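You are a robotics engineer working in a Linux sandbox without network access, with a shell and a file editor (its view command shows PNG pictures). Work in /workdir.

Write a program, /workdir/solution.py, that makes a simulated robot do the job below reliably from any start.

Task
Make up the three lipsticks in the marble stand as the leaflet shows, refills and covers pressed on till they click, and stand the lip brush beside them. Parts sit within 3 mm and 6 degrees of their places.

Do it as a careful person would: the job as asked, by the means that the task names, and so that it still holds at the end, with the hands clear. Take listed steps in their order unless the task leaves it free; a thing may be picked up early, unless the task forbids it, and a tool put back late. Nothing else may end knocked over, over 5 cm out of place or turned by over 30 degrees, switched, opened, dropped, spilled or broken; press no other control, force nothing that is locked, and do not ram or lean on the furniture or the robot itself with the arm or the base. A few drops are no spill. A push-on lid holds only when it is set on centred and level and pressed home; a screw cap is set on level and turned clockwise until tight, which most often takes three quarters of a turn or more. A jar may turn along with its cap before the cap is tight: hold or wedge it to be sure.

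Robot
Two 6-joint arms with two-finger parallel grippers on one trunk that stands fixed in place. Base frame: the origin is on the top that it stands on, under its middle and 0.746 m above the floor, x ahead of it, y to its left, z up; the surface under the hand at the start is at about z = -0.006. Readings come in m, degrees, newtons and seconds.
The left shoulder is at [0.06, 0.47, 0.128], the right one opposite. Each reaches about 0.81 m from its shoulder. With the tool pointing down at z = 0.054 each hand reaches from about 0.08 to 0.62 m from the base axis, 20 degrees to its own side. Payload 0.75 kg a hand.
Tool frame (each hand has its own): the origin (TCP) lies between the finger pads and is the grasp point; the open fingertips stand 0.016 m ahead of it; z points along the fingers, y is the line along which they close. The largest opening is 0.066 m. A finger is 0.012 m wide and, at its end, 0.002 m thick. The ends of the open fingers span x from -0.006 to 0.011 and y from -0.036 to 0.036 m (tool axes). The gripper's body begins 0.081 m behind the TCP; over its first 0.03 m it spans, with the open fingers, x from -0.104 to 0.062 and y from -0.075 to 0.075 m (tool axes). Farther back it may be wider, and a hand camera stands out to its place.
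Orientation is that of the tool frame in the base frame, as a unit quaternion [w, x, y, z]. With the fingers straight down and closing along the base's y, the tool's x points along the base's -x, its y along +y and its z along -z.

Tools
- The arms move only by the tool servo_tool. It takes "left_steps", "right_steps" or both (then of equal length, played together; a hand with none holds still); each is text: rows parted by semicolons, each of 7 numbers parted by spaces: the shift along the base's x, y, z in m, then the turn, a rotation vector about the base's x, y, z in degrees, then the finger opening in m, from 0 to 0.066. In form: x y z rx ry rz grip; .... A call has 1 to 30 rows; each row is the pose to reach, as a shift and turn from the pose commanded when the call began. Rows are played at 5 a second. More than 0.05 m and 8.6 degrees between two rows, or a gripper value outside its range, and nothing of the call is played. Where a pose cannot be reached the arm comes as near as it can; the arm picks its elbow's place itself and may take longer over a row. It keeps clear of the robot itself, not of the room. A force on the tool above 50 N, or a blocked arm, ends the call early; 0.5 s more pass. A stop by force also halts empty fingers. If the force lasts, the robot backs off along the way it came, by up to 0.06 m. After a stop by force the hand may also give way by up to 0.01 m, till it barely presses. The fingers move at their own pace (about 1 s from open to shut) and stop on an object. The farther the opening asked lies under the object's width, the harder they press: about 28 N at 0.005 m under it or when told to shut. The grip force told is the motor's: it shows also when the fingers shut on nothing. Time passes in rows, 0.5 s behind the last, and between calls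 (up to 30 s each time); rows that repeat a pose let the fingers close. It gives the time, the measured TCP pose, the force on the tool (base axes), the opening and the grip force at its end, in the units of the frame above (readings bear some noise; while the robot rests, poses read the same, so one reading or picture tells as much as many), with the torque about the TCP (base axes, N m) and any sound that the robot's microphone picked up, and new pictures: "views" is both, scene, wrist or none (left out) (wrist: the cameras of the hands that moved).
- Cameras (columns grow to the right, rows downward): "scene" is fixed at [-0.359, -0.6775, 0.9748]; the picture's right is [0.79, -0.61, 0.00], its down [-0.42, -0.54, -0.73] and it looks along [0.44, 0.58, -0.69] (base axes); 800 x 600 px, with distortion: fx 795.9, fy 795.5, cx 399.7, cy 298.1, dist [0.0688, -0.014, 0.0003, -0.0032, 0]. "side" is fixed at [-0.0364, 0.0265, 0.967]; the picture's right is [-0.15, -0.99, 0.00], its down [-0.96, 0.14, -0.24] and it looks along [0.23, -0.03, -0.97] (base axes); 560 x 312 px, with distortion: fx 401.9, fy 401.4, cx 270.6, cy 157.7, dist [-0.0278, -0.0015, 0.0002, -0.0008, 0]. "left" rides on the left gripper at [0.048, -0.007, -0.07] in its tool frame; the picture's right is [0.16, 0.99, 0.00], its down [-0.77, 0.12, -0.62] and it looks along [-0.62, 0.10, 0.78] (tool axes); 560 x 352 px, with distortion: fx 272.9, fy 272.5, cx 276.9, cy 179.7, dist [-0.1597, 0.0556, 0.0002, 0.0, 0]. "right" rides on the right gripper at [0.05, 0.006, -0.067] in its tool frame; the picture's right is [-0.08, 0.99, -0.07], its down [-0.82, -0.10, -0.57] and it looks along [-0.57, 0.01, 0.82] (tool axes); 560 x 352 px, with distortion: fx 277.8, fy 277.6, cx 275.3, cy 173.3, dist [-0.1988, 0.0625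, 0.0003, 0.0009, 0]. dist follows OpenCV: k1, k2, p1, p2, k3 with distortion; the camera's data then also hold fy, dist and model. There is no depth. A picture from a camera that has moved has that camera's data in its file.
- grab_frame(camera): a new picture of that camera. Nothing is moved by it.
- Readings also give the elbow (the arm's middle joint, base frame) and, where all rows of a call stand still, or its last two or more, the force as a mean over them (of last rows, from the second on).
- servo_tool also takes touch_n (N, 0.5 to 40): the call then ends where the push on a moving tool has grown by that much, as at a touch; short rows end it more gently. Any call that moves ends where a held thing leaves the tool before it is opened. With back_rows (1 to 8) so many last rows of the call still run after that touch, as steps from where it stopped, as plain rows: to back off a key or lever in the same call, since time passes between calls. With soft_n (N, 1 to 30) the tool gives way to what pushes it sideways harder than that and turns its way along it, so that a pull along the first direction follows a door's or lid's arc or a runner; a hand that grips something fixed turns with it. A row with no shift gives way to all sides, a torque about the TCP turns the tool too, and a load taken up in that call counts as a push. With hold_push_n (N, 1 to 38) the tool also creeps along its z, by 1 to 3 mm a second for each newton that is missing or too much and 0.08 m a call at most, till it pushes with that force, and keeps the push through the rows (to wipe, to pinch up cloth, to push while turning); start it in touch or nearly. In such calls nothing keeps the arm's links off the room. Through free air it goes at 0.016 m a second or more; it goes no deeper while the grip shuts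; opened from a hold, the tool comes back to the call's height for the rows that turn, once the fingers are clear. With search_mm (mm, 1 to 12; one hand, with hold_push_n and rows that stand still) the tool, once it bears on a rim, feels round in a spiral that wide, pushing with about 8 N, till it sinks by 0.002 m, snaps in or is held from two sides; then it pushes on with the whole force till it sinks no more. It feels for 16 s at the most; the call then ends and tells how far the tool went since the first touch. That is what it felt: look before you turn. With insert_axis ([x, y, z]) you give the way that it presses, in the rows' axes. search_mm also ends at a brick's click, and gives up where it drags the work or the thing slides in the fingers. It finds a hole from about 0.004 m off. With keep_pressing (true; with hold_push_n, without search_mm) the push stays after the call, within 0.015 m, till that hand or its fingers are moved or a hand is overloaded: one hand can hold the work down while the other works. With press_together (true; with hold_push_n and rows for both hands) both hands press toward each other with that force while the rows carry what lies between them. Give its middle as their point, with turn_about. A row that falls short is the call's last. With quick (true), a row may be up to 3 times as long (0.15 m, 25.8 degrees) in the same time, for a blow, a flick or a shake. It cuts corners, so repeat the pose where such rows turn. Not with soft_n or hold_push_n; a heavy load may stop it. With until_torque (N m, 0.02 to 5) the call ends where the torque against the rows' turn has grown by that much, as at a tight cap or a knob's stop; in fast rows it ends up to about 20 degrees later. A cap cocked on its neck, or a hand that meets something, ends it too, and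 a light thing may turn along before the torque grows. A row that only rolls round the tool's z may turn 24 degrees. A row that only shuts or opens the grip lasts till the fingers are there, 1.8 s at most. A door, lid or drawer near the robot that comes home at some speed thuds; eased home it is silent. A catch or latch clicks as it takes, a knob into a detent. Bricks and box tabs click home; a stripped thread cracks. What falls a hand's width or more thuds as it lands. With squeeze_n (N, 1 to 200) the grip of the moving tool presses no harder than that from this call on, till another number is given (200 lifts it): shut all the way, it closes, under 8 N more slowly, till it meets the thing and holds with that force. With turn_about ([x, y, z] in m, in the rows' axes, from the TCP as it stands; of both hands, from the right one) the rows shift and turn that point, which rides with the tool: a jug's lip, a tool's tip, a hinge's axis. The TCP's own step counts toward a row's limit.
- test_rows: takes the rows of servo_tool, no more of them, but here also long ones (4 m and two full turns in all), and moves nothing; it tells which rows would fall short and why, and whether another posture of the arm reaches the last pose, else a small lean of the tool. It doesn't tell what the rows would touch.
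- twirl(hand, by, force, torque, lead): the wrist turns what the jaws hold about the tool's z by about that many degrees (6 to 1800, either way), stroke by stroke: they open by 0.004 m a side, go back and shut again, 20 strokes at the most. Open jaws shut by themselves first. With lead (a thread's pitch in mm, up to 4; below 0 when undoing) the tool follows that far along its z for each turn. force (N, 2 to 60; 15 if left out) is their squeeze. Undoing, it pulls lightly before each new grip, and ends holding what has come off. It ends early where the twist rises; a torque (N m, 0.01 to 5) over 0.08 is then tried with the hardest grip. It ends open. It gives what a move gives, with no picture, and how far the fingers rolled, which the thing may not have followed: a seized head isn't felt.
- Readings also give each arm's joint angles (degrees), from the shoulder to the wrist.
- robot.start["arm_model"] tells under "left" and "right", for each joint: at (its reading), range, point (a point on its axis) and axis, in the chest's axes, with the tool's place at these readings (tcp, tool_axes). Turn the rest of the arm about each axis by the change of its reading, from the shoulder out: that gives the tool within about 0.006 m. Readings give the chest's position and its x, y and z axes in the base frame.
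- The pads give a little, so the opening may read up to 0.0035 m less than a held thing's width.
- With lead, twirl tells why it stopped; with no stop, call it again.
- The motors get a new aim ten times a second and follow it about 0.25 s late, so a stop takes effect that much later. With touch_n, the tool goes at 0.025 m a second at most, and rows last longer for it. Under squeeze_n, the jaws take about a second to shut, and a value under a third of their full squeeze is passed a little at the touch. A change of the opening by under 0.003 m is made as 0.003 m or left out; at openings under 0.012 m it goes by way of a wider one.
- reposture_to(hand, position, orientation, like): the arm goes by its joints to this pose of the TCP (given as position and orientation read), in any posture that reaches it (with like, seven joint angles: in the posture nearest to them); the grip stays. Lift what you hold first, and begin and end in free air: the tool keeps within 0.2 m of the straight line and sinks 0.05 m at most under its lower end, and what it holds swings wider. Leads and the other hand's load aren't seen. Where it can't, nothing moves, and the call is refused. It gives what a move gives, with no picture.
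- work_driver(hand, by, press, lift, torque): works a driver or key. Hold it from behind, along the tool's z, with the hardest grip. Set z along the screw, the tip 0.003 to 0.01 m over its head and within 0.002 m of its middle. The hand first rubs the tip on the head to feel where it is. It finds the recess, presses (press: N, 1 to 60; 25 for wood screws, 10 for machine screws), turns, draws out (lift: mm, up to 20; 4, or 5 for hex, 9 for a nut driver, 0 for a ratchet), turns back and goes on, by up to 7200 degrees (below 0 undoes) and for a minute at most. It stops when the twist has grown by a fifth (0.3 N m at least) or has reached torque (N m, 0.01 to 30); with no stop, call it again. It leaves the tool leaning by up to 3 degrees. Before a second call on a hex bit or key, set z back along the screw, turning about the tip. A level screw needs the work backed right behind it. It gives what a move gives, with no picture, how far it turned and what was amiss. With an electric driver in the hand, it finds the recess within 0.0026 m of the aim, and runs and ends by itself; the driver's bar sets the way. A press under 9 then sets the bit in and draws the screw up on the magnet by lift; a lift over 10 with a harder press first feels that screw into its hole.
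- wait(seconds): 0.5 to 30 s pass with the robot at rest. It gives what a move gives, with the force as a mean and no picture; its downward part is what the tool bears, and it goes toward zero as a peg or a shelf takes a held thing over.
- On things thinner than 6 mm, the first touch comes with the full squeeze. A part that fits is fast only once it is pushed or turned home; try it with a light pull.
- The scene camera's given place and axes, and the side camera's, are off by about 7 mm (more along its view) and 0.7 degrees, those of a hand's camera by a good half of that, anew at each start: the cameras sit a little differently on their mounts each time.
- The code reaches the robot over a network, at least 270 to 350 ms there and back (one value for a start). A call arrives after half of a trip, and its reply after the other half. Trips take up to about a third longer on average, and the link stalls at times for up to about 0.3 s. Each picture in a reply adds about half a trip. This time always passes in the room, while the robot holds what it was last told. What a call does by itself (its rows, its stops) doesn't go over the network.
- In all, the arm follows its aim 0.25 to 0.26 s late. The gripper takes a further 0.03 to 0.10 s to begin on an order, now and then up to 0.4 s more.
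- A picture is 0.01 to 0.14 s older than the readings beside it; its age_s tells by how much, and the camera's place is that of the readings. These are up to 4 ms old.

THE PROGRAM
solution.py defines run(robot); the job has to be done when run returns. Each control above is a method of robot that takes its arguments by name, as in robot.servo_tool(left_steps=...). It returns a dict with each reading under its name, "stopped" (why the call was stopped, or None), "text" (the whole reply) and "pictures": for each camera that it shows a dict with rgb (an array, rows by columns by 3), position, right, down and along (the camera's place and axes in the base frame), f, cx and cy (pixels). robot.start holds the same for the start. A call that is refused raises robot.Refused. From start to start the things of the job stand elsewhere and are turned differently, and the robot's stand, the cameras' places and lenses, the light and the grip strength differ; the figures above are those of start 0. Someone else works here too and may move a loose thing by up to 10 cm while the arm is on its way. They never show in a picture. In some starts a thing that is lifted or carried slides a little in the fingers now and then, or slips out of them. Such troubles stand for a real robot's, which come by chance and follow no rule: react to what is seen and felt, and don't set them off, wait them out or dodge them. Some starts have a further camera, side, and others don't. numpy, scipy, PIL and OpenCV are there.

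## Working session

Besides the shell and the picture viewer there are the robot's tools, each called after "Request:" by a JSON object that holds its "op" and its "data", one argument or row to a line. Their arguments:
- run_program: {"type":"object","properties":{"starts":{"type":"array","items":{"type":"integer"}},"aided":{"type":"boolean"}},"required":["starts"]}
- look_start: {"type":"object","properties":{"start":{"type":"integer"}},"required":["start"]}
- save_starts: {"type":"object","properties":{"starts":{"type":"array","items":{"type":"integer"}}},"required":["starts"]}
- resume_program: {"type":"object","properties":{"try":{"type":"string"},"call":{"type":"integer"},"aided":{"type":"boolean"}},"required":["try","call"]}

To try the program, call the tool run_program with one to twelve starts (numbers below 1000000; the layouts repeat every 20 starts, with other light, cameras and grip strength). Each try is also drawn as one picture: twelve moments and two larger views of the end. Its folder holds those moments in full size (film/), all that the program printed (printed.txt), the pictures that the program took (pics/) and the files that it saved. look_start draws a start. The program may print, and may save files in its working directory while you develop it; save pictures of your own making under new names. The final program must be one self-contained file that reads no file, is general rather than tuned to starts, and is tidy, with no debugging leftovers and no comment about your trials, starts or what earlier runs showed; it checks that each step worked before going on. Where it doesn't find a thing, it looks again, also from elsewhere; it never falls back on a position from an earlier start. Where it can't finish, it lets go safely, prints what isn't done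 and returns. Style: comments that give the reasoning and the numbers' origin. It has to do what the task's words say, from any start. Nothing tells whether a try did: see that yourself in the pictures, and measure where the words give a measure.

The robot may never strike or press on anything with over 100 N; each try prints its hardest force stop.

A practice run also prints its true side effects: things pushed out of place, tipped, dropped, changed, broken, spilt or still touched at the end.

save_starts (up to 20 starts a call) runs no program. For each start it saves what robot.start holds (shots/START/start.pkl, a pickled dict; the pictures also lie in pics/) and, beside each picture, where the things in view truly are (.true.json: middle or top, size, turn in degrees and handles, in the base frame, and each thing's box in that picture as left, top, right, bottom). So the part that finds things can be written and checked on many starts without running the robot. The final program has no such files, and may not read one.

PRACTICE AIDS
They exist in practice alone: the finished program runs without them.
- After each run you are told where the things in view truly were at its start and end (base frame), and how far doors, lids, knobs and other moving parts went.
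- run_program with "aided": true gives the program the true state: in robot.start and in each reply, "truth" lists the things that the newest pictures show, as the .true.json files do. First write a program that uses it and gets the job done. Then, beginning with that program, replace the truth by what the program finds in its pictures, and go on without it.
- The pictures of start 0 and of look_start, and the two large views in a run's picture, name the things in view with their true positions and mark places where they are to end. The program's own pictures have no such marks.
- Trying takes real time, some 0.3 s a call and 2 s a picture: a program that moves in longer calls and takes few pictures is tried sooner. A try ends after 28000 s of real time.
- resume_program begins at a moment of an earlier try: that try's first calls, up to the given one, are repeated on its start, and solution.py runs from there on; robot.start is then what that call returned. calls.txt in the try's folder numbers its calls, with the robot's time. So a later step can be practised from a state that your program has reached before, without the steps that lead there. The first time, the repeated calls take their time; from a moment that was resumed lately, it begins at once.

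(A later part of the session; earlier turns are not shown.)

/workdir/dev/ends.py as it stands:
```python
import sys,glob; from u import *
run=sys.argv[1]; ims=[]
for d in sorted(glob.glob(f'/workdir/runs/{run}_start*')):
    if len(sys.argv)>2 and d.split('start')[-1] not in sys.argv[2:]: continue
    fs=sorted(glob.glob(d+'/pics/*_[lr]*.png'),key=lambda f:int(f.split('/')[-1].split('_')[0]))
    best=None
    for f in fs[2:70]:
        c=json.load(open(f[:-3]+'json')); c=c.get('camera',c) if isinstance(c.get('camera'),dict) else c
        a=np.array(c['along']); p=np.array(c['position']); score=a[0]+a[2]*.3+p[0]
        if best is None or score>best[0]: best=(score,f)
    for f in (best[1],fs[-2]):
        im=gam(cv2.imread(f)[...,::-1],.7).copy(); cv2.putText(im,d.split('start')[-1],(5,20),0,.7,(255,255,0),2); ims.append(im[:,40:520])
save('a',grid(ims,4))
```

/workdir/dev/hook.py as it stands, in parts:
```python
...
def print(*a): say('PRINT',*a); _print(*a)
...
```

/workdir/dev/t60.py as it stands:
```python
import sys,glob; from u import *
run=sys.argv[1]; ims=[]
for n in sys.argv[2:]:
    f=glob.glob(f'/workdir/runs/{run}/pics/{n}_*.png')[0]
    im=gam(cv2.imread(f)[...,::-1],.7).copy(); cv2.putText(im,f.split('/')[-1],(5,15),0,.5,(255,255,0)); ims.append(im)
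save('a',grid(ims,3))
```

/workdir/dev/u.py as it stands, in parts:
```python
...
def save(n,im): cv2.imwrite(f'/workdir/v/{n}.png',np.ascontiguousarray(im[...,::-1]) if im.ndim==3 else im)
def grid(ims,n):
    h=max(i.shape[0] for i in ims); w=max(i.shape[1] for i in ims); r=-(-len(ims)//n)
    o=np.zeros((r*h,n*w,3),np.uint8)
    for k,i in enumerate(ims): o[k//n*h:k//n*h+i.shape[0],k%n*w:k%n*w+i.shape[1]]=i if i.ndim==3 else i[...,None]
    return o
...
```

Request:
{"op": "run_program", "data": {
  "starts": [152,153,154,155,156,157,158,159,160,161,162,163]
}}

```text
start 152: the program ran to its end; ended at 1604 s after 749 calls; force stops 0; side effects: none; picture: runs/029_start152/film.png
truly, at the start (base frame, m): marble lipstick stand middle [0.169, -0.016, 0.009], turned 114.0 degrees; lipstick case middle [0.162, 0.175, 0.019], turned 144.0 degrees; lipstick case middle [0.195, 0.228, 0.013], turned 69.0 degrees; lipstick case middle [0.365, 0.227, 0.005], turned 170.0 degrees; lip brush middle [0.306, -0.083, 0.054], turned -112.0 degrees; lipstick refill middle [0.317, 0.01, 0.026], turned -144.0 degrees; lipstick cover middle [0.185, -0.192, 0.011], turned 50.0 degrees; lipstick refill middle [0.361, -0.02, 0.001], turned 156.0 degrees; lipstick cover middle [0.132, -0.151, 0.011], turned 109.0 degrees; lipstick refill middle [0.32, 0.095, 0.001], turned -98.0 degrees; lipstick cover middle [0.308, -0.227, 0.011], turned 10.0 degrees; refill rack middle [0.314, -0.013, 0.003], turned -97.0 degrees; case board middle [0.264, 0.166, -0.005], turned -94.0 degrees; lipstick leaflet middle [0.506, -0.09, 0.125], turned -97.0 degrees; cover board middle [0.217, -0.213, -0.005], turned 74.0 degrees
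truly, at the end (base frame, m): marble lipstick stand middle [0.171, -0.016, 0.009], turned 114.0 degrees; lipstick case middle [0.197, -0.074, 0.028], turned 114.0 degrees; lipstick case middle [0.179, -0.033, 0.028], turned 24.0 degrees; lipstick case middle [0.161, 0.008, 0.028], turned -66.0 degrees; lip brush middle [0.143, 0.046, 0.058], turned -33.0 degrees; lipstick refill middle [0.197, -0.074, 0.06], turned -69.0 degrees; lipstick cover middle [0.197, -0.074, 0.067], turned -155.0 degrees; lipstick refill middle [0.179, -0.033, 0.06], turned -80.0 degrees; lipstick cover middle [0.179, -0.033, 0.067], turned -66.0 degrees; lipstick refill middle [0.161, 0.008, 0.06], turned 90.0 degrees; lipstick cover middle [0.161, 0.008, 0.067], turned -67.0 degrees; cover board middle [0.217, -0.213, -0.005], turned 74.0 degrees; case board middle [0.264, 0.165, -0.005], turned -94.0 degrees
The three lipsticks are made up, and the brush stands beside them.

start 153: the program ran to its end; ended at 1513 s after 717 calls; force stops 0; side effects: none; picture: runs/029_start153/film.png
truly, at the start (base frame, m): marble lipstick stand middle [0.297, 0.001, 0.008], turned -83.0 degrees; lipstick case middle [0.314, 0.246, 0.019], turned 99.0 degrees; lipstick case middle [0.237, 0.185, 0.019], turned 87.0 degrees; lipstick case middle [0.259, 0.142, 0.012], turned 86.0 degrees; lip brush middle [0.407, -0.047, 0.052], turned -142.0 degrees; lipstick refill middle [0.442, 0.038, 0.025], turned -35.0 degrees; lipstick cover middle [0.447, -0.157, 0.011], turned 5.0 degrees; lipstick refill middle [0.425, -0.005, 0.025], turned -152.0 degrees; lipstick cover middle [0.225, -0.125, 0.01], turned -174.0 degrees; lipstick refill middle [0.46, 0.08, 0.025],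 turned 4.0 degrees; lipstick cover middle [0.356, -0.138, 0.025], turned 73.0 degrees; case board middle [0.324, 0.222, -0.005], turned -89.0 degrees; refill rack middle [0.434, 0.016, 0.002], turned -112.0 degrees; cover board middle [0.343, -0.141, -0.005], turned -84.0 degrees; lipstick leaflet middle [0.612, -0.009, 0.125], turned -95.0 degrees
truly, at the end (base frame, m): marble lipstick stand middle [0.298, 0.003, 0.008], turned -82.0 degrees; lipstick case middle [0.29, 0.066, 0.027], turned -172.0 degrees; lipstick case middle [0.296, 0.022, 0.027], turned -82.0 degrees; lipstick case middle [0.302, -0.022, 0.027], turned -172.0 degrees; lip brush middle [0.307, -0.062, 0.056], turned -64.0 degrees; lipstick refill middle [0.29, 0.066, 0.058], turned 53.0 degrees; lipstick cover middle [0.29, 0.066, 0.065], turned -171.0 degrees; lipstick refill middle [0.296, 0.022, 0.058], turned 29.0 degrees; lipstick cover middle [0.296, 0.022, 0.065], turned -83.0 degrees; lipstick refill middle [0.302, -0.022, 0.058], turned -53.0 degrees; lipstick cover middle [0.302, -0.022, 0.065], turned -82.0 degrees; case board middle [0.324, 0.222, -0.005], turned -89.0 degrees
The three lipsticks are made up, and the brush stands beside them.

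start 154: the program ran to its end; ended at 1801 s after 787 calls; force stops 0; side effects: none; picture: runs/029_start154/film.png
truly, at the start (base frame, m): marble lipstick stand middle [0.178, -0.051, 0.01], turned -42.0 degrees; lipstick case middle [0.173, 0.096, 0.017], turned 101.0 degrees; lipstick case middle [0.322, 0.146, 0.02], turned 161.0 degrees; lipstick case middle [0.251, 0.206, 0.018], turned 69.0 degrees; lip brush middle [0.336, -0.104, 0.054], turned -48.0 degrees; lipstick refill middle [0.386, 0.045, 0.002], turned -92.0 degrees; lipstick cover middle [0.189, -0.206, 0.013], turned 100.0 degrees; lipstick refill middle [0.336, -0.058, 0.027], turned 132.0 degrees; lipstick cover middle [0.12, -0.143, 0.01], turned 131.0 degrees; lipstick refill middle [0.301, -0.004, 0.002], turned -94.0 degrees; lipstick cover middle [0.319, -0.23, 0.013], turned -50.0 degrees; refill rack middle [0.337, -0.035, 0.005], turned -91.0 degrees; case board middle [0.269, 0.15, -0.003], turned -93.0 degrees; lipstick leaflet middle [0.525, -0.016, 0.127], turned -97.0 degrees; cover board middle [0.242, -0.205, -0.003], turned -100.0 degrees
truly, at the end (base frame, m): marble lipstick stand middle [0.181, -0.049, 0.01], turned -40.0 degrees; lipstick case middle [0.133, -0.009, 0.029], turned -130.0 degrees; lipstick case middle [0.166, -0.036, 0.029], turned -40.0 degrees; lipstick case middle [0.2, -0.064, 0.029], turned -40.0 degrees; lip brush middle [0.231, -0.091, 0.058], turned -106.0 degrees; lipstick refill middle [0.133, -0.009, 0.061], turned 87.0 degrees; lipstick cover middle [0.133, -0.009, 0.068], turned -40.0 degrees; lipstick refill middle [0.166, -0.036, 0.061], turned -84.0 degrees; lipstick cover middle [0.166, -0.036, 0.068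], turned -130.0 degrees; lipstick refill middle [0.2, -0.064, 0.061], turned -7.0 degrees; lipstick cover middle [0.2, -0.064, 0.068], turned -40.0 degrees; cover board middle [0.242, -0.205, -0.003], turned -100.0 degrees
Setback: a part has popped loose.
The three lipsticks are made up, and the brush stands beside them.

start 155: the program ran to its end; ended at 1752 s after 755 calls; force stops 0; side effects: none; picture: runs/029_start155/film.png
truly, at the start (base frame, m): marble lipstick stand middle [0.235, 0.014, 0.01], turned -131.0 degrees; lipstick case middle [0.333, 0.162, 0.021], turned 38.0 degrees; lipstick case middle [0.387, 0.175, 0.021], turned -76.0 degrees; lipstick case middle [0.392, 0.235, 0.021], turned 72.0 degrees; lip brush middle [0.371, -0.042, 0.051], turned 112.0 degrees; lipstick refill middle [0.369, 0.0, 0.026], turned 5.0 degrees; lipstick cover middle [0.216, -0.174, 0.014], turned -112.0 degrees; lipstick refill middle [0.426, 0.113, 0.003], turned 110.0 degrees; lipstick cover middle [0.153, -0.178, 0.013], turned -100.0 degrees; lipstick refill middle [0.367, 0.041, 0.026], turned 26.0 degrees; lipstick cover middle [0.339, -0.134, 0.014], turned 68.0 degrees; refill rack middle [0.368, 0.02, 0.006], turned -87.0 degrees; case board middle [0.312, 0.204, -0.001], turned -96.0 degrees; lipstick leaflet middle [0.576, 0.085, 0.129], turned -97.0 degrees; cover board middle [0.266, -0.153, -0.001], turned -100.0 degrees
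truly, at the end (base frame, m): marble lipstick stand middle [0.235, 0.011, 0.01], turned -132.0 degrees; lipstick case middle [0.273, 0.054, 0.028], turned 48.0 degrees; lipstick case middle [0.246, 0.024, 0.028], turned -132.0 degrees; lipstick case middle [0.219, -0.005, 0.028], turned -132.0 degrees; lip brush middle [0.194, -0.033, 0.054], turned 26.0 degrees; lipstick refill middle [0.273, 0.054, 0.056], turned -29.0 degrees; lipstick cover middle [0.273, 0.054, 0.063], turned -42.0 degrees; lipstick refill middle [0.246, 0.024, 0.056], turned 86.0 degrees; lipstick cover middle [0.246, 0.024, 0.063], turned -132.0 degrees; lipstick refill middle [0.219, -0.005, 0.056], turned -145.0 degrees; lipstick cover middle [0.219, -0.005, 0.063], turned -43.0 degrees; case board middle [0.312, 0.204, -0.001], turned -96.0 degrees
The three lipsticks are made up, and the brush stands beside them.

start 156: the program ran to its end; ended at 1810 s after 810 calls; force stops 0; side effects: none; picture: runs/029_start156/film.png
truly, at the start (base frame, m): marble lipstick stand middle [0.234, 0.017, 0.011], turned 46.0 degrees; lipstick case middle [0.273, 0.143, 0.022], turned 143.0 degrees; lipstick case middle [0.166, 0.167, 0.016], turned -156.0 degrees; lipstick case middle [0.29, 0.211, 0.022], turned 136.0 degrees; lip brush middle [0.389, -0.059, 0.055], turned -125.0 degrees; lipstick refill middle [0.415, 0.123, 0.003], turned -90.0 degrees; lipstick cover middle [0.334, -0.164, 0.014], turned 81.0 degrees; lipstick refill middle [0.38, -0.015, 0.028], turned -32.0 degrees; lipstick cover middle [0.188, -0.135, 0.012], turned -176.0 degrees; lipstick refill middle [0.371, 0.03, 0.028], turned 70.0 degrees; lipstick cover middle [0.255, -0.103,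 0.012], turned 94.0 degrees; cover board middle [0.305, -0.157, -0.001], turned -86.0 degrees; refill rack middle [0.375, 0.008, 0.006], turned -79.0 degrees; case board middle [0.289, 0.183, -0.001], turned -92.0 degrees; lipstick leaflet middle [0.568, 0.082, 0.128], turned -85.0 degrees
truly, at the end (base frame, m): marble lipstick stand middle [0.235, 0.02, 0.011], turned 46.0 degrees; lipstick case middle [0.191, -0.024, 0.03], turned 136.0 degrees; lipstick case middle [0.222, 0.007, 0.03], turned -135.0 degrees; lipstick case middle [0.252, 0.038, 0.03], turned -134.0 degrees; lip brush middle [0.28, 0.067, 0.059], turned 147.0 degrees; lipstick cover middle [0.191, -0.024, 0.068], turned -45.0 degrees; lipstick refill middle [0.222, 0.007, 0.061], turned 75.0 degrees; lipstick cover middle [0.222, 0.007, 0.068], turned -45.0 degrees; lipstick cover middle [0.252, 0.038, 0.068], turned -45.0 degrees; case board middle [0.289, 0.183, -0.001], turned -92.0 degrees; cover board middle [0.305, -0.157, -0.001], turned -86.0 degrees
Setback: the white cover is no longer where it was.
The three lipsticks are made up, and the brush stands beside them.

start 157: the program ran to its end; ended at 1659 s after 757 calls; force stops 0; side effects: none; picture: runs/029_start157/film.png
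truly, at the start (base frame, m): marble lipstick stand middle [0.157, -0.038, 0.007], turned 23.0 degrees; lipstick case middle [0.269, 0.198, 0.012], turned 153.0 degrees; lipstick case middle [0.367, 0.182, 0.012], turned -159.0 degrees; lipstick case middle [0.234, 0.126, 0.018], turned -118.0 degrees; lip brush middle [0.32, -0.104, 0.053], turned 91.0 degrees; lipstick refill middle [0.376, -0.02, -0.001], turned 77.0 degrees; lipstick cover middle [0.31, -0.191, 0.01], turned -38.0 degrees; lipstick refill middle [0.29, 0.033, -0.001], turned 70.0 degrees; lipstick cover middle [0.152, -0.186, 0.01], turned -82.0 degrees; lipstick refill middle [0.286, -0.037, -0.001], turned 80.0 degrees; lipstick cover middle [0.205, -0.194, 0.01], turned 90.0 degrees; refill rack middle [0.328, -0.033, 0.002], turned -96.0 degrees; lipstick leaflet middle [0.506, -0.059, 0.124], turned -98.0 degrees; case board middle [0.282, 0.133, -0.006], turned -98.0 degrees; cover board middle [0.206, -0.189, -0.006], turned -104.0 degrees
truly, at the end (base frame, m): marble lipstick stand middle [0.157, -0.039, 0.007], turned 23.0 degrees; lipstick case middle [0.098, -0.064, 0.027], turned 113.0 degrees; lipstick case middle [0.139, -0.047, 0.027], turned 24.0 degrees; lipstick case middle [0.181, -0.028, 0.027], turned 113.0 degrees; lip brush middle [0.219, -0.012, 0.058], turned 125.0 degrees; lipstick cover middle [0.098, -0.064, 0.067], turned -68.0 degrees; lipstick refill middle [0.139, -0.047, 0.06], turned 29.0 degrees; lipstick cover middle [0.139, -0.047, 0.067], turned 24.0 degrees; lipstick refill middle [0.181, -0.028, 0.06], turned -80.0 degrees; lipstick cover middle [0.181, -0.028, 0.067], turned -67.0 degrees; cover board middle [0.206, -0.189, -0.006], turned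 -104.0 degrees
The three lipsticks are made up, and the brush stands beside them.

start 158: the program ran to its end; ended at 1935 s after 863 calls; force stops 0; side effects: none; picture: runs/029_start158/film.png
truly, at the start (base frame, m): marble lipstick stand middle [0.194, 0.038, 0.014], turned -24.0 degrees; lipstick case middle [0.4, 0.234, 0.011], turned 174.0 degrees; lipstick case middle [0.168, 0.233, 0.018], turned -29.0 degrees; lipstick case middle [0.336, 0.188, 0.024], turned 12.0 degrees; lip brush middle [0.364, -0.057, 0.055], turned -156.0 degrees; lipstick refill middle [0.312, 0.017, 0.006], turned -113.0 degrees; lipstick cover middle [0.266, -0.168, 0.016], turned -15.0 degrees; lipstick refill middle [0.367, -0.013, 0.03], turned -150.0 degrees; lipstick cover middle [0.213, -0.135, 0.016], turned 77.0 degrees; lipstick refill middle [0.353, 0.12, 0.006], turned 180.0 degrees; lipstick cover middle [0.368, -0.166, 0.015], turned -2.0 degrees; refill rack middle [0.369, 0.008, 0.009], turned -94.0 degrees; lipstick leaflet middle [0.537, -0.023, 0.131], turned -92.0 degrees; cover board middle [0.26, -0.144, 0.002], turned -92.0 degrees; case board middle [0.276, 0.199, 0.002], turned -73.0 degrees
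truly, at the end (base frame, m): marble lipstick stand middle [0.2, 0.045, 0.014], turned -26.0 degrees; lipstick case middle [0.146, 0.071, 0.032], turned -116.0 degrees; lipstick case middle [0.184, 0.054, 0.032], turned -26.0 degrees; lipstick case middle [0.221, 0.036, 0.032], turned 154.0 degrees; lip brush middle [0.256, 0.019, 0.059], turned -168.0 degrees; lipstick refill middle [0.146, 0.071, 0.061], turned 57.0 degrees; lipstick cover middle [0.146, 0.071, 0.068], turned -26.0 degrees; lipstick refill middle [0.184, 0.054, 0.061], turned -122.0 degrees; lipstick cover middle [0.184, 0.054, 0.068], turned -26.0 degrees; lipstick refill middle [0.221, 0.036, 0.061], turned 110.0 degrees; lipstick cover middle [0.221, 0.036, 0.068], turned -26.0 degrees; case board middle [0.276, 0.199, 0.002], turned -73.0 degrees
Setback: the white cover is no longer where it was.
The three lipsticks are made up, and the brush stands beside them.

start 159: the program ran to its end; ended at 1537 s after 702 calls; force stops 0; side effects: none; picture: runs/029_start159/film.png
truly, at the start (base frame, m): marble lipstick stand middle [0.167, 0.012, 0.006], turned -94.0 degrees; lipstick case middle [0.114, 0.133, 0.01], turned 74.0 degrees; lipstick case middle [0.198, 0.137, 0.01], turned -51.0 degrees; lipstick case middle [0.286, 0.226, 0.016], turned -10.0 degrees; lip brush middle [0.304, -0.032, 0.045], turned 50.0 degrees; lipstick refill middle [0.288, 0.006, 0.021], turned -75.0 degrees; lipstick cover middle [0.326, -0.153, 0.009], turned -7.0 degrees; lipstick refill middle [0.349, 0.092, -0.001], turned -96.0 degrees; lipstick cover middle [0.128, -0.106, 0.008], turned 89.0 degrees; lipstick refill middle [0.272, 0.043, 0.021], turned -11.0 degrees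; lipstick cover middle [0.25, -0.171, 0.009], turned 87.0 degrees; lipstick leaflet middle [0.492, 0.077, 0.124], turned -88.0 degrees; refill rack middle [0.28, 0.025, 0.001], turned -66.0 degrees; cover board middle [0.231, -0.154, -0.005], turned -92.0 degrees; case board middle [0.215, 0.213, -0.005], turned -85.0 degrees
truly, at the end (base frame, m): marble lipstick stand middle [0.167, 0.012, 0.006], turned -94.0 degrees; lipstick case middle [0.172, 0.068, 0.023], turned -94.0 degrees; lipstick case middle [0.169, 0.028, 0.023], turned -94.0 degrees; lipstick case middle [0.166, -0.011, 0.023], turned 176.0 degrees; lip brush middle [0.164, -0.046, 0.049], turned 125.0 degrees; lipstick refill middle [0.172, 0.068, 0.051], turned -110.0 degrees; lipstick cover middle [0.172, 0.068, 0.057], turned -4.0 degrees; lipstick refill middle [0.169, 0.028, 0.051], turned -21.0 degrees; lipstick cover middle [0.169, 0.028, 0.057], turned -5.0 degrees; lipstick refill middle [0.166, -0.011, 0.051], turned -92.0 degrees; lipstick cover middle [0.166, -0.011, 0.057], turned -4.0 degrees; case board middle [0.215, 0.213, -0.005], turned -85.0 degrees
The three lipsticks are made up, and the brush stands beside them.

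start 160: the program ran to its end; ended at 1752 s after 772 calls; force stops 0; side effects: none; picture: runs/029_start160/film.png
truly, at the start (base frame, m): marble lipstick stand middle [0.157, -0.012, 0.009], turned 0.0 degrees; lipstick case middle [0.15, 0.177, 0.019], turned 163.0 degrees; lipstick case middle [0.349, 0.148, 0.019], turned 79.0 degrees; lipstick case middle [0.249, 0.149, 0.019], turned 122.0 degrees; lip brush middle [0.302, -0.077, 0.052], turned -180.0 degrees; lipstick refill middle [0.36, -0.011, 0.001], turned -104.0 degrees; lipstick cover middle [0.18, -0.126, 0.01], turned 92.0 degrees; lipstick refill middle [0.307, -0.032, 0.026], turned 13.0 degrees; lipstick cover middle [0.134, -0.177, 0.012], turned 123.0 degrees; lipstick refill middle [0.318, 0.057, 0.026], turned 50.0 degrees; lipstick cover middle [0.265, -0.153, 0.012], turned 96.0 degrees; refill rack middle [0.31, -0.01, 0.004], turned -97.0 degrees; lipstick leaflet middle [0.515, 0.045, 0.126], turned -93.0 degrees; case board middle [0.246, 0.17, -0.003], turned -94.0 degrees; cover board middle [0.214, -0.185, -0.003], turned -88.0 degrees
truly, at the end (base frame, m): marble lipstick stand middle [0.157, -0.004, 0.009], turned -2.0 degrees; lipstick case middle [0.095, -0.002, 0.028], turned -3.0 degrees; lipstick case middle [0.138, -0.004, 0.028], turned -2.0 degrees; lipstick case middle [0.182, -0.005, 0.028], turned -2.0 degrees; lip brush middle [0.221, -0.007, 0.056], turned 177.0 degrees; lipstick refill middle [0.095, -0.002, 0.058], turned 50.0 degrees; lipstick cover middle [0.095, -0.002, 0.065], turned -3.0 degrees; lipstick cover middle [0.138, -0.004, 0.065], turned -2.0 degrees; lipstick cover middle [0.182, -0.005, 0.065], turned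 -3.0 degrees; cover board middle [0.214, -0.185, -0.003], turned -88.0 degrees; case board middle [0.246, 0.17, -0.003], turned -94.0 degrees
Setback: the navy case slipped out of the fingers.
The three lipsticks are made up, and the brush stands beside them.

start 161: the program ran to its end; ended at 1992 s after 852 calls; force stops 0; side effects: none; picture: runs/029_start161/film.png
truly, at the start (base frame, m): marble lipstick stand middle [0.17, 0.019, 0.01], turned 39.0 degrees; lipstick case middle [0.377, 0.161, 0.015], turned -166.0 degrees; lipstick case middle [0.304, 0.221, 0.021], turned 35.0 degrees; lipstick case middle [0.169, 0.131, 0.015], turned -89.0 degrees; lip brush middle [0.331, -0.052, 0.056], turned 57.0 degrees; lipstick refill middle [0.388, 0.048, 0.002], turned -104.0 degrees; lipstick cover middle [0.231, -0.151, 0.013], turned -102.0 degrees; lipstick refill middle [0.382, -0.05, 0.002], turned 70.0 degrees; lipstick cover middle [0.168, -0.176, 0.013], turned 47.0 degrees; lipstick refill middle [0.307, 0.056, 0.002], turned 91.0 degrees; lipstick cover middle [0.301, -0.181, 0.013], turned -5.0 degrees; refill rack middle [0.339, 0.018, 0.005], turned -97.0 degrees; lipstick leaflet middle [0.529, 0.004, 0.127], turned -94.0 degrees; case board middle [0.245, 0.191, -0.003], turned -91.0 degrees; cover board middle [0.227, -0.158, -0.003], turned -85.0 degrees
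truly, at the end (base frame, m): marble lipstick stand middle [0.17, 0.023, 0.01], turned 39.0 degrees; lipstick case middle [0.12, -0.017, 0.03], turned 129.0 degrees; lipstick case middle [0.155, 0.011, 0.03], turned 129.0 degrees; lipstick case middle [0.19, 0.04, 0.03], turned -51.0 degrees; lip brush middle [0.223, 0.065, 0.06], turned -26.0 degrees; lipstick refill middle [0.12, -0.017, 0.063], turned 16.0 degrees; lipstick cover middle [0.12, -0.017, 0.07], turned -52.0 degrees; lipstick refill middle [0.155, 0.011, 0.063], turned -15.0 degrees; lipstick cover middle [0.155, 0.011, 0.07], turned -52.0 degrees; lipstick refill middle [0.19, 0.04, 0.063], turned 4.0 degrees; lipstick cover middle [0.19, 0.04, 0.07], turned -52.0 degrees; case board middle [0.245, 0.191, -0.003], turned -91.0 degrees
Setback: the teal case slipped out of the fingers.
The three lipsticks are made up, and the brush stands beside them.

start 162: the program ran to its end; ended at 1677 s after 777 calls; force stops 0; side effects: none; picture: runs/029_start162/film.png
truly, at the start (base frame, m): marble lipstick stand middle [0.253, -0.047, 0.009], turned 137.0 degrees; lipstick case middle [0.359, 0.084, 0.017], turned -155.0 degrees; lipstick case middle [0.432, 0.127, 0.02], turned -130.0 degrees; lipstick case middle [0.306, 0.09, 0.014], turned -115.0 degrees; lip brush middle [0.418, -0.134, 0.053], turned 35.0 degrees; lipstick refill middle [0.37, -0.034, 0.002], turned 84.0 degrees; lipstick cover middle [0.254, -0.214, 0.013], turned 93.0 degrees; lipstick refill middle [0.442, 0.0, 0.026], turned -132.0 degrees; lipstick cover middle [0.191, -0.186, 0.012], turned 174.0 degrees; lipstick refill middle [0.434, -0.045, 0.026], turned -77.0 degrees; lipstick cover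 middle [0.396, -0.214, 0.013], turned -14.0 degrees; case board middle [0.325, 0.146, -0.003], turned -96.0 degrees; refill rack middle [0.43, -0.067, 0.004], turned -100.0 degrees; lipstick leaflet middle [0.593, -0.014, 0.127], turned -94.0 degrees; cover board middle [0.302, -0.22, -0.003], turned -96.0 degrees
truly, at the end (base frame, m): marble lipstick stand middle [0.257, -0.039, 0.009], turned 137.0 degrees; lipstick case middle [0.302, -0.081, 0.028], turned -133.0 degrees; lipstick case middle [0.27, -0.052, 0.028], turned 136.0 degrees; lipstick case middle [0.239, -0.021, 0.028], turned -133.0 degrees; lip brush middle [0.21, 0.006, 0.057], turned 129.0 degrees; lipstick refill middle [0.302, -0.081, 0.059], turned -81.0 degrees; lipstick cover middle [0.302, -0.081, 0.066], turned -44.0 degrees; lipstick cover middle [0.27, -0.052, 0.066], turned -45.0 degrees; lipstick refill middle [0.239, -0.021, 0.059], turned -142.0 degrees; lipstick cover middle [0.239, -0.021, 0.066], turned -44.0 degrees; cover board middle [0.302, -0.22, -0.003], turned -96.0 degrees
Setback: a case is not to be seen.
The three lipsticks are made up, and the brush stands beside them.

start 163: the program ran to its end; ended at 1772 s after 792 calls; force stops 0; side effects: none; picture: runs/029_start163/film.png
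truly, at the start (base frame, m): marble lipstick stand middle [0.182, -0.014, 0.01], turned 91.0 degrees; lipstick case middle [0.319, 0.211, 0.021], turned 119.0 degrees; lipstick case middle [0.367, 0.108, 0.007], turned 76.0 degrees; lipstick case middle [0.367, 0.2, 0.021], turned 120.0 degrees; lip brush middle [0.37, -0.082, 0.055], turned 95.0 degrees; lipstick refill middle [0.4, 0.054, 0.027], turned 176.0 degrees; lipstick cover middle [0.32, -0.198, 0.013], turned -3.0 degrees; lipstick refill middle [0.38, -0.037, 0.027], turned 107.0 degrees; lipstick cover middle [0.173, -0.136, 0.007], turned -3.0 degrees; lipstick refill middle [0.313, -0.003, 0.002], turned 69.0 degrees; lipstick cover middle [0.18, -0.22, 0.013], turned 175.0 degrees; refill rack middle [0.385, -0.014, 0.005], turned -102.0 degrees; case board middle [0.289, 0.181, -0.002], turned -95.0 degrees; lipstick leaflet middle [0.55, -0.049, 0.127], turned -93.0 degrees; cover board middle [0.227, -0.208, -0.002], turned -87.0 degrees
truly, at the end (base frame, m): marble lipstick stand middle [0.181, -0.006, 0.01], turned 91.0 degrees; lipstick case middle [0.182, -0.069, 0.03], turned -179.0 degrees; lipstick case middle [0.182, -0.025, 0.03], turned 1.0 degrees; lipstick case middle [0.181, 0.019, 0.03], turned 0.0 degrees; lip brush middle [0.18, 0.06, 0.059], turned 165.0 degrees; lipstick refill middle [0.182, -0.069, 0.061], turned -89.0 degrees; lipstick cover middle [0.182, -0.069, 0.068], turned 0.0 degrees; lipstick refill middle [0.182, -0.025, 0.061], turned 15.0 degrees; lipstick cover middle [0.182, -0.025, 0.068], turned 0.0 degrees; lipstick cover middle [0.181, 0.019, 0.068], turned -1.0 degrees; cover board middle [0.227, -0.208, -0.002], turned -87.0 degrees; case board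 middle [0.289, 0.181, -0.002], turned -95.0 degrees
Setback: a case is not to be seen.
The three lipsticks are made up, and the brush stands beside them.
```

```bash
cd /workdir/dev; cat > chk29.py <<'E'
import numpy as np
# true end positions (mm) from the run's reply: stand x y z yaw; cases x y yaw; cover yaws; brush; z of case, refill, cover
D={152:((171,-16,9,114),[(197,-74,114),(179,-33,24),(161,8,-66)],(-155,-66,-67),(143,46,58),(28,60,67)),
153:((298,3,8,-82),[(290,66,-172),(296,22,-82),(302,-22,-172)],(-171,-83,-82),(307,-62,56),(27,58,65)),
154:((181,-49,10,-40),[(133,-9,-130),(166,-36,-40),(200,-64,-40)],(-40,-130,-40),(231,-91,58),(29,61,68)),
155:((235,11,10,-132),[(273,54,48),(246,24,-132),(219,-5,-132)],(-42,-132,-43),(194,-33,54),(28,56,63)),
156:((235,20,11,46),[(191,-24,136),(222,7,-135),(252,38,-134)],(-45,-45,-45),(280,67,59),(30,61,68)),
157:((157,-39,7,23),[(98,-64,113),(139,-47,24),(181,-28,113)],(-68,24,-67),(219,-12,58),(27,60,67)),
158:((200,45,14,-26),[(146,71,-116),(184,54,-26),(221,36,154)],(-26,-26,-26),(256,19,59),(32,61,68)),
159:((167,12,6,-94),[(172,68,-94),(169,28,-94),(166,-11,176)],(-4,-5,-4),(164,-46,49),(23,51,57)),
160:((157,-4,9,-2),[(95,-2,-3),(138,-4,-2),(182,-5,-2)],(-3,-2,-3),(221,-7,56),(28,58,65)),
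161:((170,23,10,39),[(120,-17,129),(155,11,129),(190,40,-51)],(-52,-52,-52),(223,65,60),(30,63,70)),
162:((257,-39,9,137),[(302,-81,-133),(270,-52,136),(239,-21,-133)],(-44,-45,-44),(210,6,57),(28,59,66)),
163:((181,-6,10,91),[(182,-69,-179),(182,-25,1),(181,19,0)],(0,0,-1),(180,60,59),(30,61,68))}
X=np.array([-60,-18,24,62.5])
for k,(s,c,cy,b,z) in D.items():
    a=np.radians(s[3]); R=np.array([[np.cos(a),-np.sin(a)],[np.sin(a),np.cos(a)]])
    P=(np.array([p[:2] for p in c]+[b[:2]])-s[:2])@R; size=P[:,0]@X/(X@X)
    off=np.linalg.norm(P-np.c_[X*size,0*X],axis=1); yaw=(np.array([p[2] for p in c]+list(cy))-s[3]+45)%90-45
    print(k,'size %.2f'%size,'off',off.round(1),'yaw',abs(yaw).max(),'over clicked: refill %.1f cover %.1f'%(z[1]-z[0]-30*size,z[2]-z[0]-36.5*size),'case h %.1f brush h %.1f'%((z[0]-s[2])/size,(b[2]-s[2])/size))
E
python3 chk29.py; python3 ends.py 029
```

```text
152 size 1.07 off [0.9 0.7 0.7 1. ] yaw 1 over clicked: refill -0.2 cover -0.2 case h 17.7 brush h 45.6
153 size 1.05 off [0.9 0.7 0.5 0.3] yaw 1 over clicked: refill -0.6 cover -0.5 case h 18.0 brush h 45.5
154 size 1.04 off [0.2 1.1 1.1 0.1] yaw 0 over clicked: refill 0.7 cover 0.9 case h 18.2 brush h 46.0
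155 size 0.96 off [0.5 0.6 1.2 1.1] yaw 1 over clicked: refill -0.7 cover 0.0 case h 18.8 brush h 45.9
156 size 1.04 off [1.1 0.4 0.3 0.3] yaw 1 over clicked: refill -0.1 cover 0.1 case h 18.3 brush h 46.2
157 size 1.08 off [0.6 0.4 0.9 0.7] yaw 1 over clicked: refill 0.7 cover 0.7 case h 18.6 brush h 47.3
158 size 0.99 off [0.6 1.2 1.5 1.2] yaw 0 over clicked: refill -0.7 cover -0.2 case h 18.2 brush h 45.4
159 size 0.93 off [1.1 1.1 0.9 1.1] yaw 1 over clicked: refill 0.0 cover -0.1 case h 18.2 brush h 46.1
160 size 1.03 off [0.2 0.8 0.3 0.9] yaw 1 over clicked: refill -0.9 cover -0.6 case h 18.4 brush h 45.6
161 size 1.08 off [0.6 0.2 0.8 0.8] yaw 1 over clicked: refill 0.7 cover 0.7 case h 18.6 brush h 46.5
162 size 1.04 off [0.5 0.7 1.1 0.9] yaw 2 over clicked: refill -0.1 cover 0.2 case h 18.4 brush h 46.4
163 size 1.05 off [0.2 0.7 0.5 0.3] yaw 2 over clicked: refill -0.6 cover -0.4 case h 19.0 brush h 46.6
```

View /workdir/v/a.png

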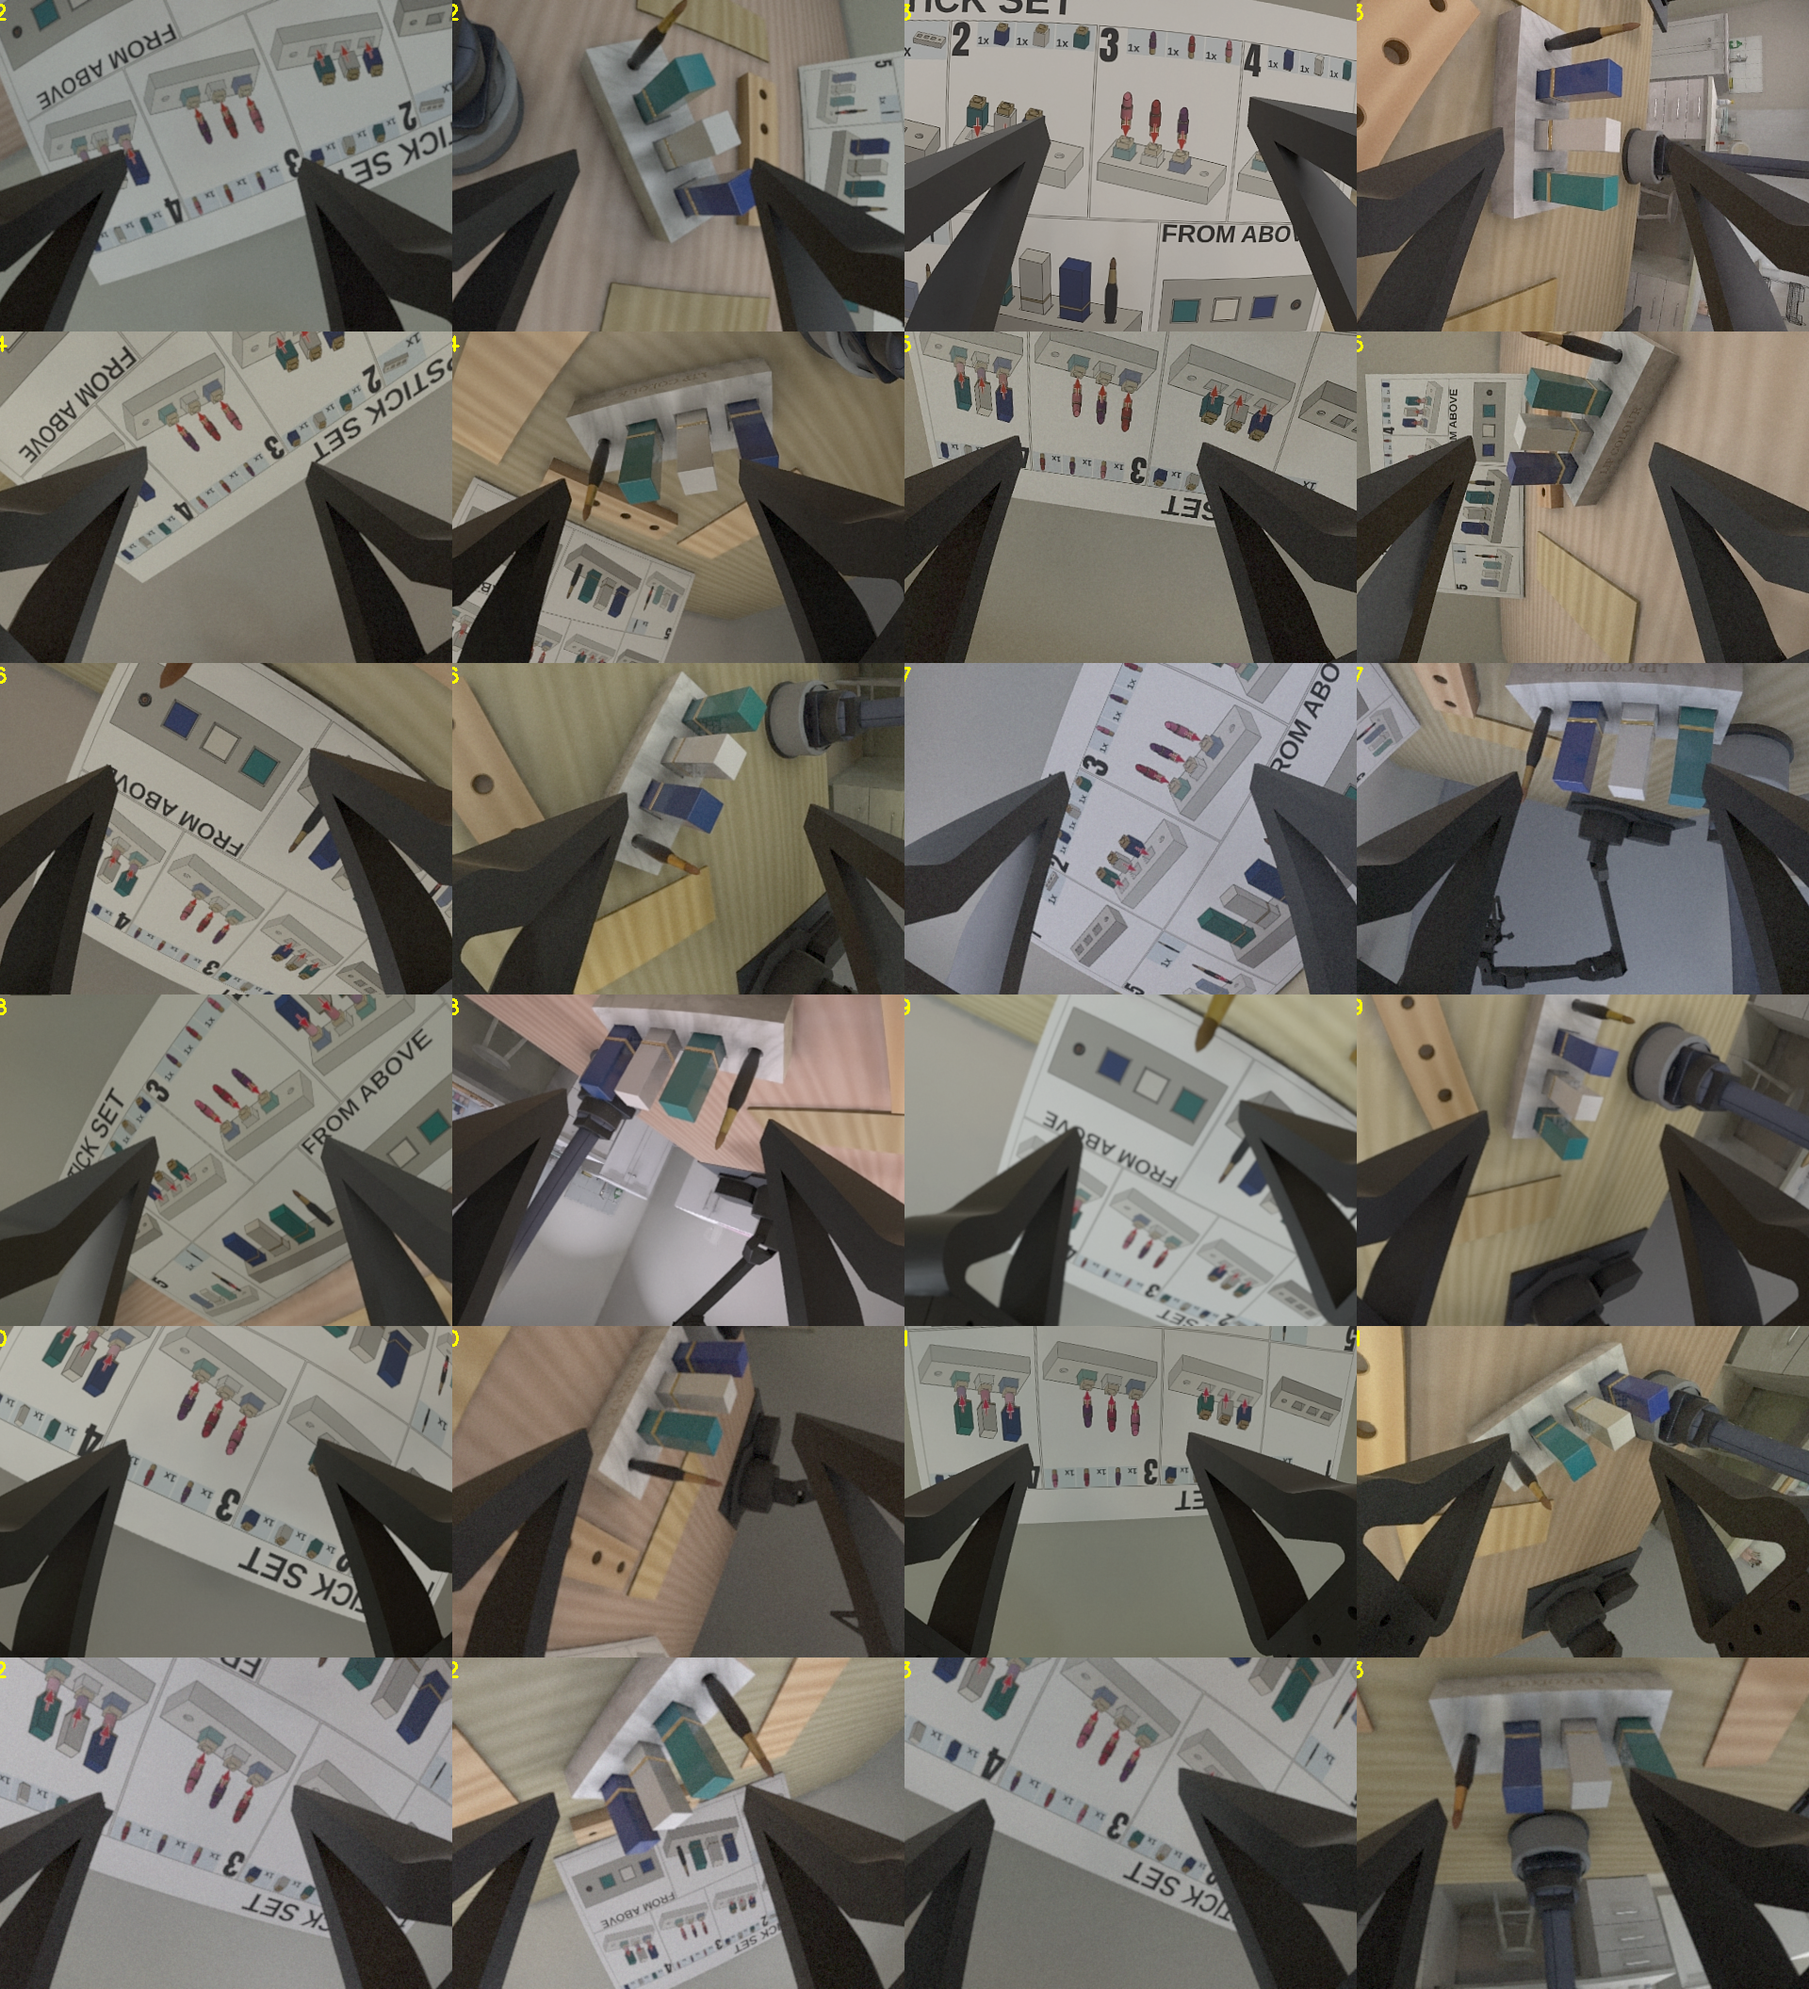

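```bash
cd /workdir; python3 - <<'E'
L=[l.split() for l in open('/workdir/runs/029_start154/calls.txt')]
t=[0]+[float(l[1]) for l in L]
s=''
for i,l in enumerate(L):
    if i<240: continue
    d=t[i+1]-t[i]
    if i%60==0: s+='\n%d %.0fs '%(i+1,t[i+1])
    s+='g' if l[3]=='grab_frame' else 'p' if d<1.3 else 'c' if d<2.6 else 'M' if d<15 else '#'
print(s)
E
ls runs/029_start154/pics | grep png | sort -n | sed 's/_\(.\).*/\1/' | tr '\n' ' '
```

```text
241 603s cMMcMMgcggcpccggccpccccccpccMggMMMMMgMgMgMgMcgMcgMcMcgMMgMgM
301 747s ccgcMccMMMMMgcggcpggcpccccccppppcpcMpppMcMMMgMMgMgMcgMgMcgMg
361 875s MpgMcMgMMcgMgMcgMgMgMgMg#cMpgMcgMgMgMpgMcgMpgMcgMpgMMMgccccM
421 1056s MMMcgcggccggccpccccpppccMcggMMcMccgcccccccMMccccpccMcgMcgMMc
481 1185s gMMcgccccMMMMMgcggccggccccccpppccMcggMMMcgccMccccMMMMMgcggcc
541 1314s ggccccccccppppccMcggMMMgMgMcgMgMgMMpgMgMcgMgMccgccccccMpMcgc
601 1438s ggccggcccccccccpggccccpccMcggMcMMcgccccMMMMcgcggccggcccpcccc
661 1544s ccccggccccpccMcggMcMcMgccpccMMMcMcgcggMccggcccccccccccggcccc
721 1655s cpcccMggMcMgMcgMgMMpgcMcccMMMgMggMggcpccccccpcMcggMMMgMMgMgc
781 1789s pppppMc
000l 000r 000s 000s 008r 012r 015r 023r 027r 031r 035r 038r 045l 048l 050l 053l 055l 058l 062l 066l 068l 078r 082r 086r 089r 092r 096r 098r 102r 104r 108r 110r 115r 120l 123l 125l 129l 131l 135l 137l 140l 145r 147r 149r 151r 154r 159l 162l 164l 166l 168l 171l 174l 177l 180l 183l 187l 191l 205r 207l 208r 211l 212r 226l 227r 233l 248r 250l 251r 254l 255r 271l 272r 280l 291r 293l 294r 299l 300r 315l 316r 323r 325r 327r 329r 332r 335r 341l 344l 346l 350l 361r 363l 364r 367l 368r 394r 398r 400r 403r 405r 408r 410r 413r 418l 422l 424l 427l 429l 431l 433l 435l 441r 444r 446r 448r 451r 454r 457r 461r 464r 468r 478l 481r 482l 485r 486l 501l 502r 509r 529r 532r 536r 541r 551l 553r 554l 557r 558l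 573l 574r 579r 592l 594r 595l 598r 599l 617l 618r 622r 624r 627r 629r 631r 635r 637r 641r 643r 647r 658l 660r 661l 664r 665l 676r 677l 688l 689r 695r 705l 707r 708l 711r 712l 726r 727l 737l 738r 744r 756l 758r 759l 763r 765l 777r 778l 789l 790r 794r 797r 799r 803r 813l 815r 816l 818r 819l 832l 833r 837r 840r 842r 
```

View /workdir/runs/029_start154/film.png

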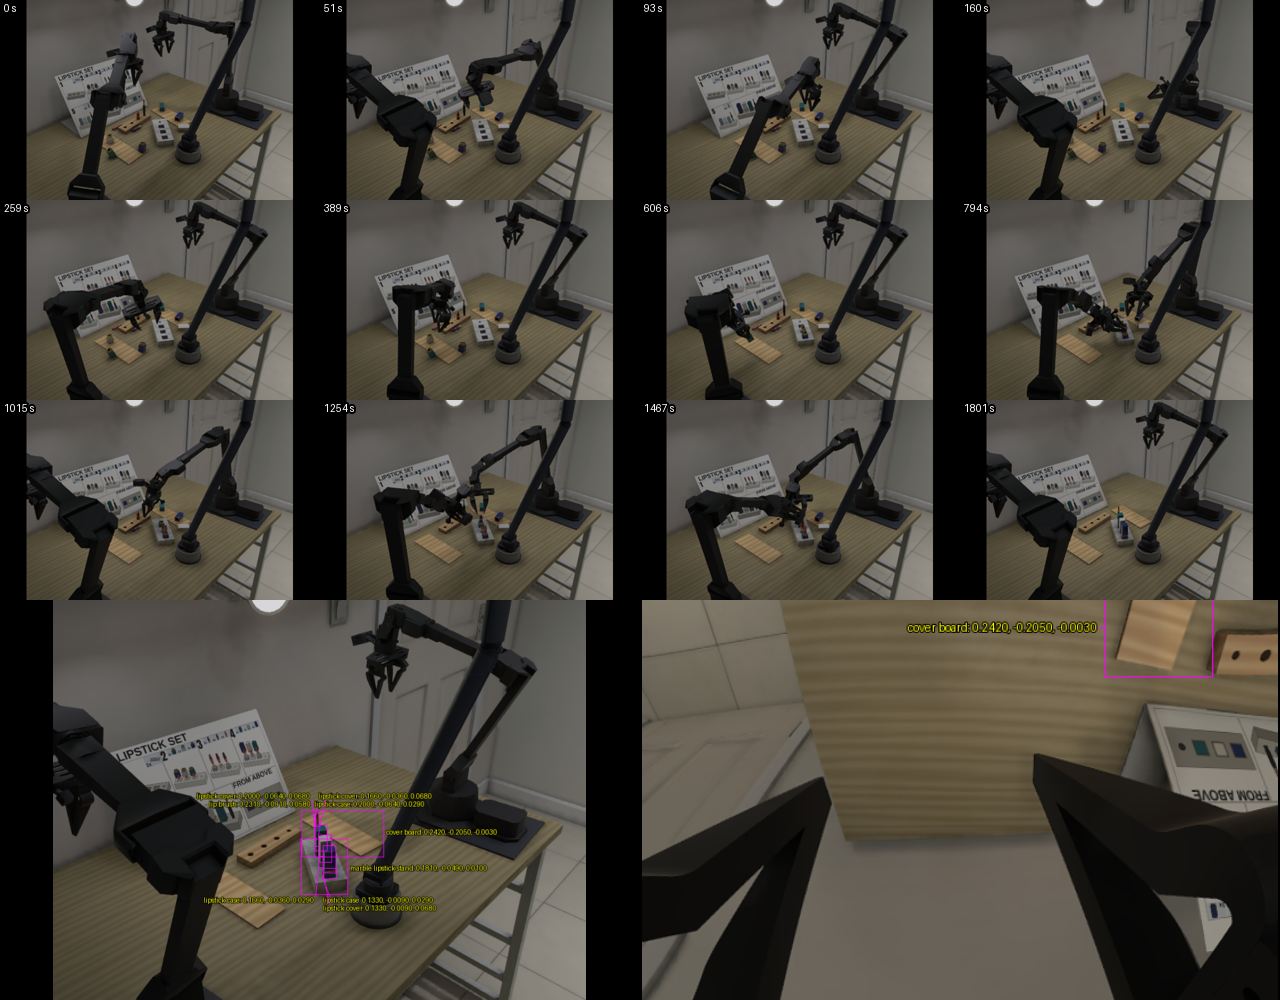

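```bash
cd /workdir/dev; python3 t60.py 029_start154 367 368 468 486 501 617; cp ../v/a.png ../v/b.png; cat > refills.py <<'E'
import sys,glob,re; from u import *
ims=[]
for d in sorted(glob.glob('/workdir/runs/029_start*')):
    fs=sorted(glob.glob(d+'/pics/*_[lr]*.png'),key=lambda f:int(f.split('/')[-1].split('_')[0]))[2:]
    L=[l.split() for l in open(d+'/calls.txt')]; s=''.join('g' if l[3]=='grab_frame' else '.' for l in L)
    runs=[(m.start(),len(m.group())) for m in re.finditer('g+',s)]
    # last double picture that is followed by nine or more single ones (the close looks at the covers), after a few doubles
    c=[i for i in range(len(runs)-10) if runs[i][1]==2 and all(r[1]==1 for r in runs[i+1:i+10])]
    k=[i for i in c if runs[i][0]>.5*len(s)][0]
    n=s[:runs[k][0]].count('g')
    for f in fs[n:n+2]:
        im=gam(cv2.imread(f)[...,::-1],.7)[:,60:500].copy(); cv2.putText(im,d[-3:],(5,20),0,.7,(255,255,0),2); ims.append(im)
save('a',grid(ims,4))
E
python3 refills.py
```

```text
(no output)
```

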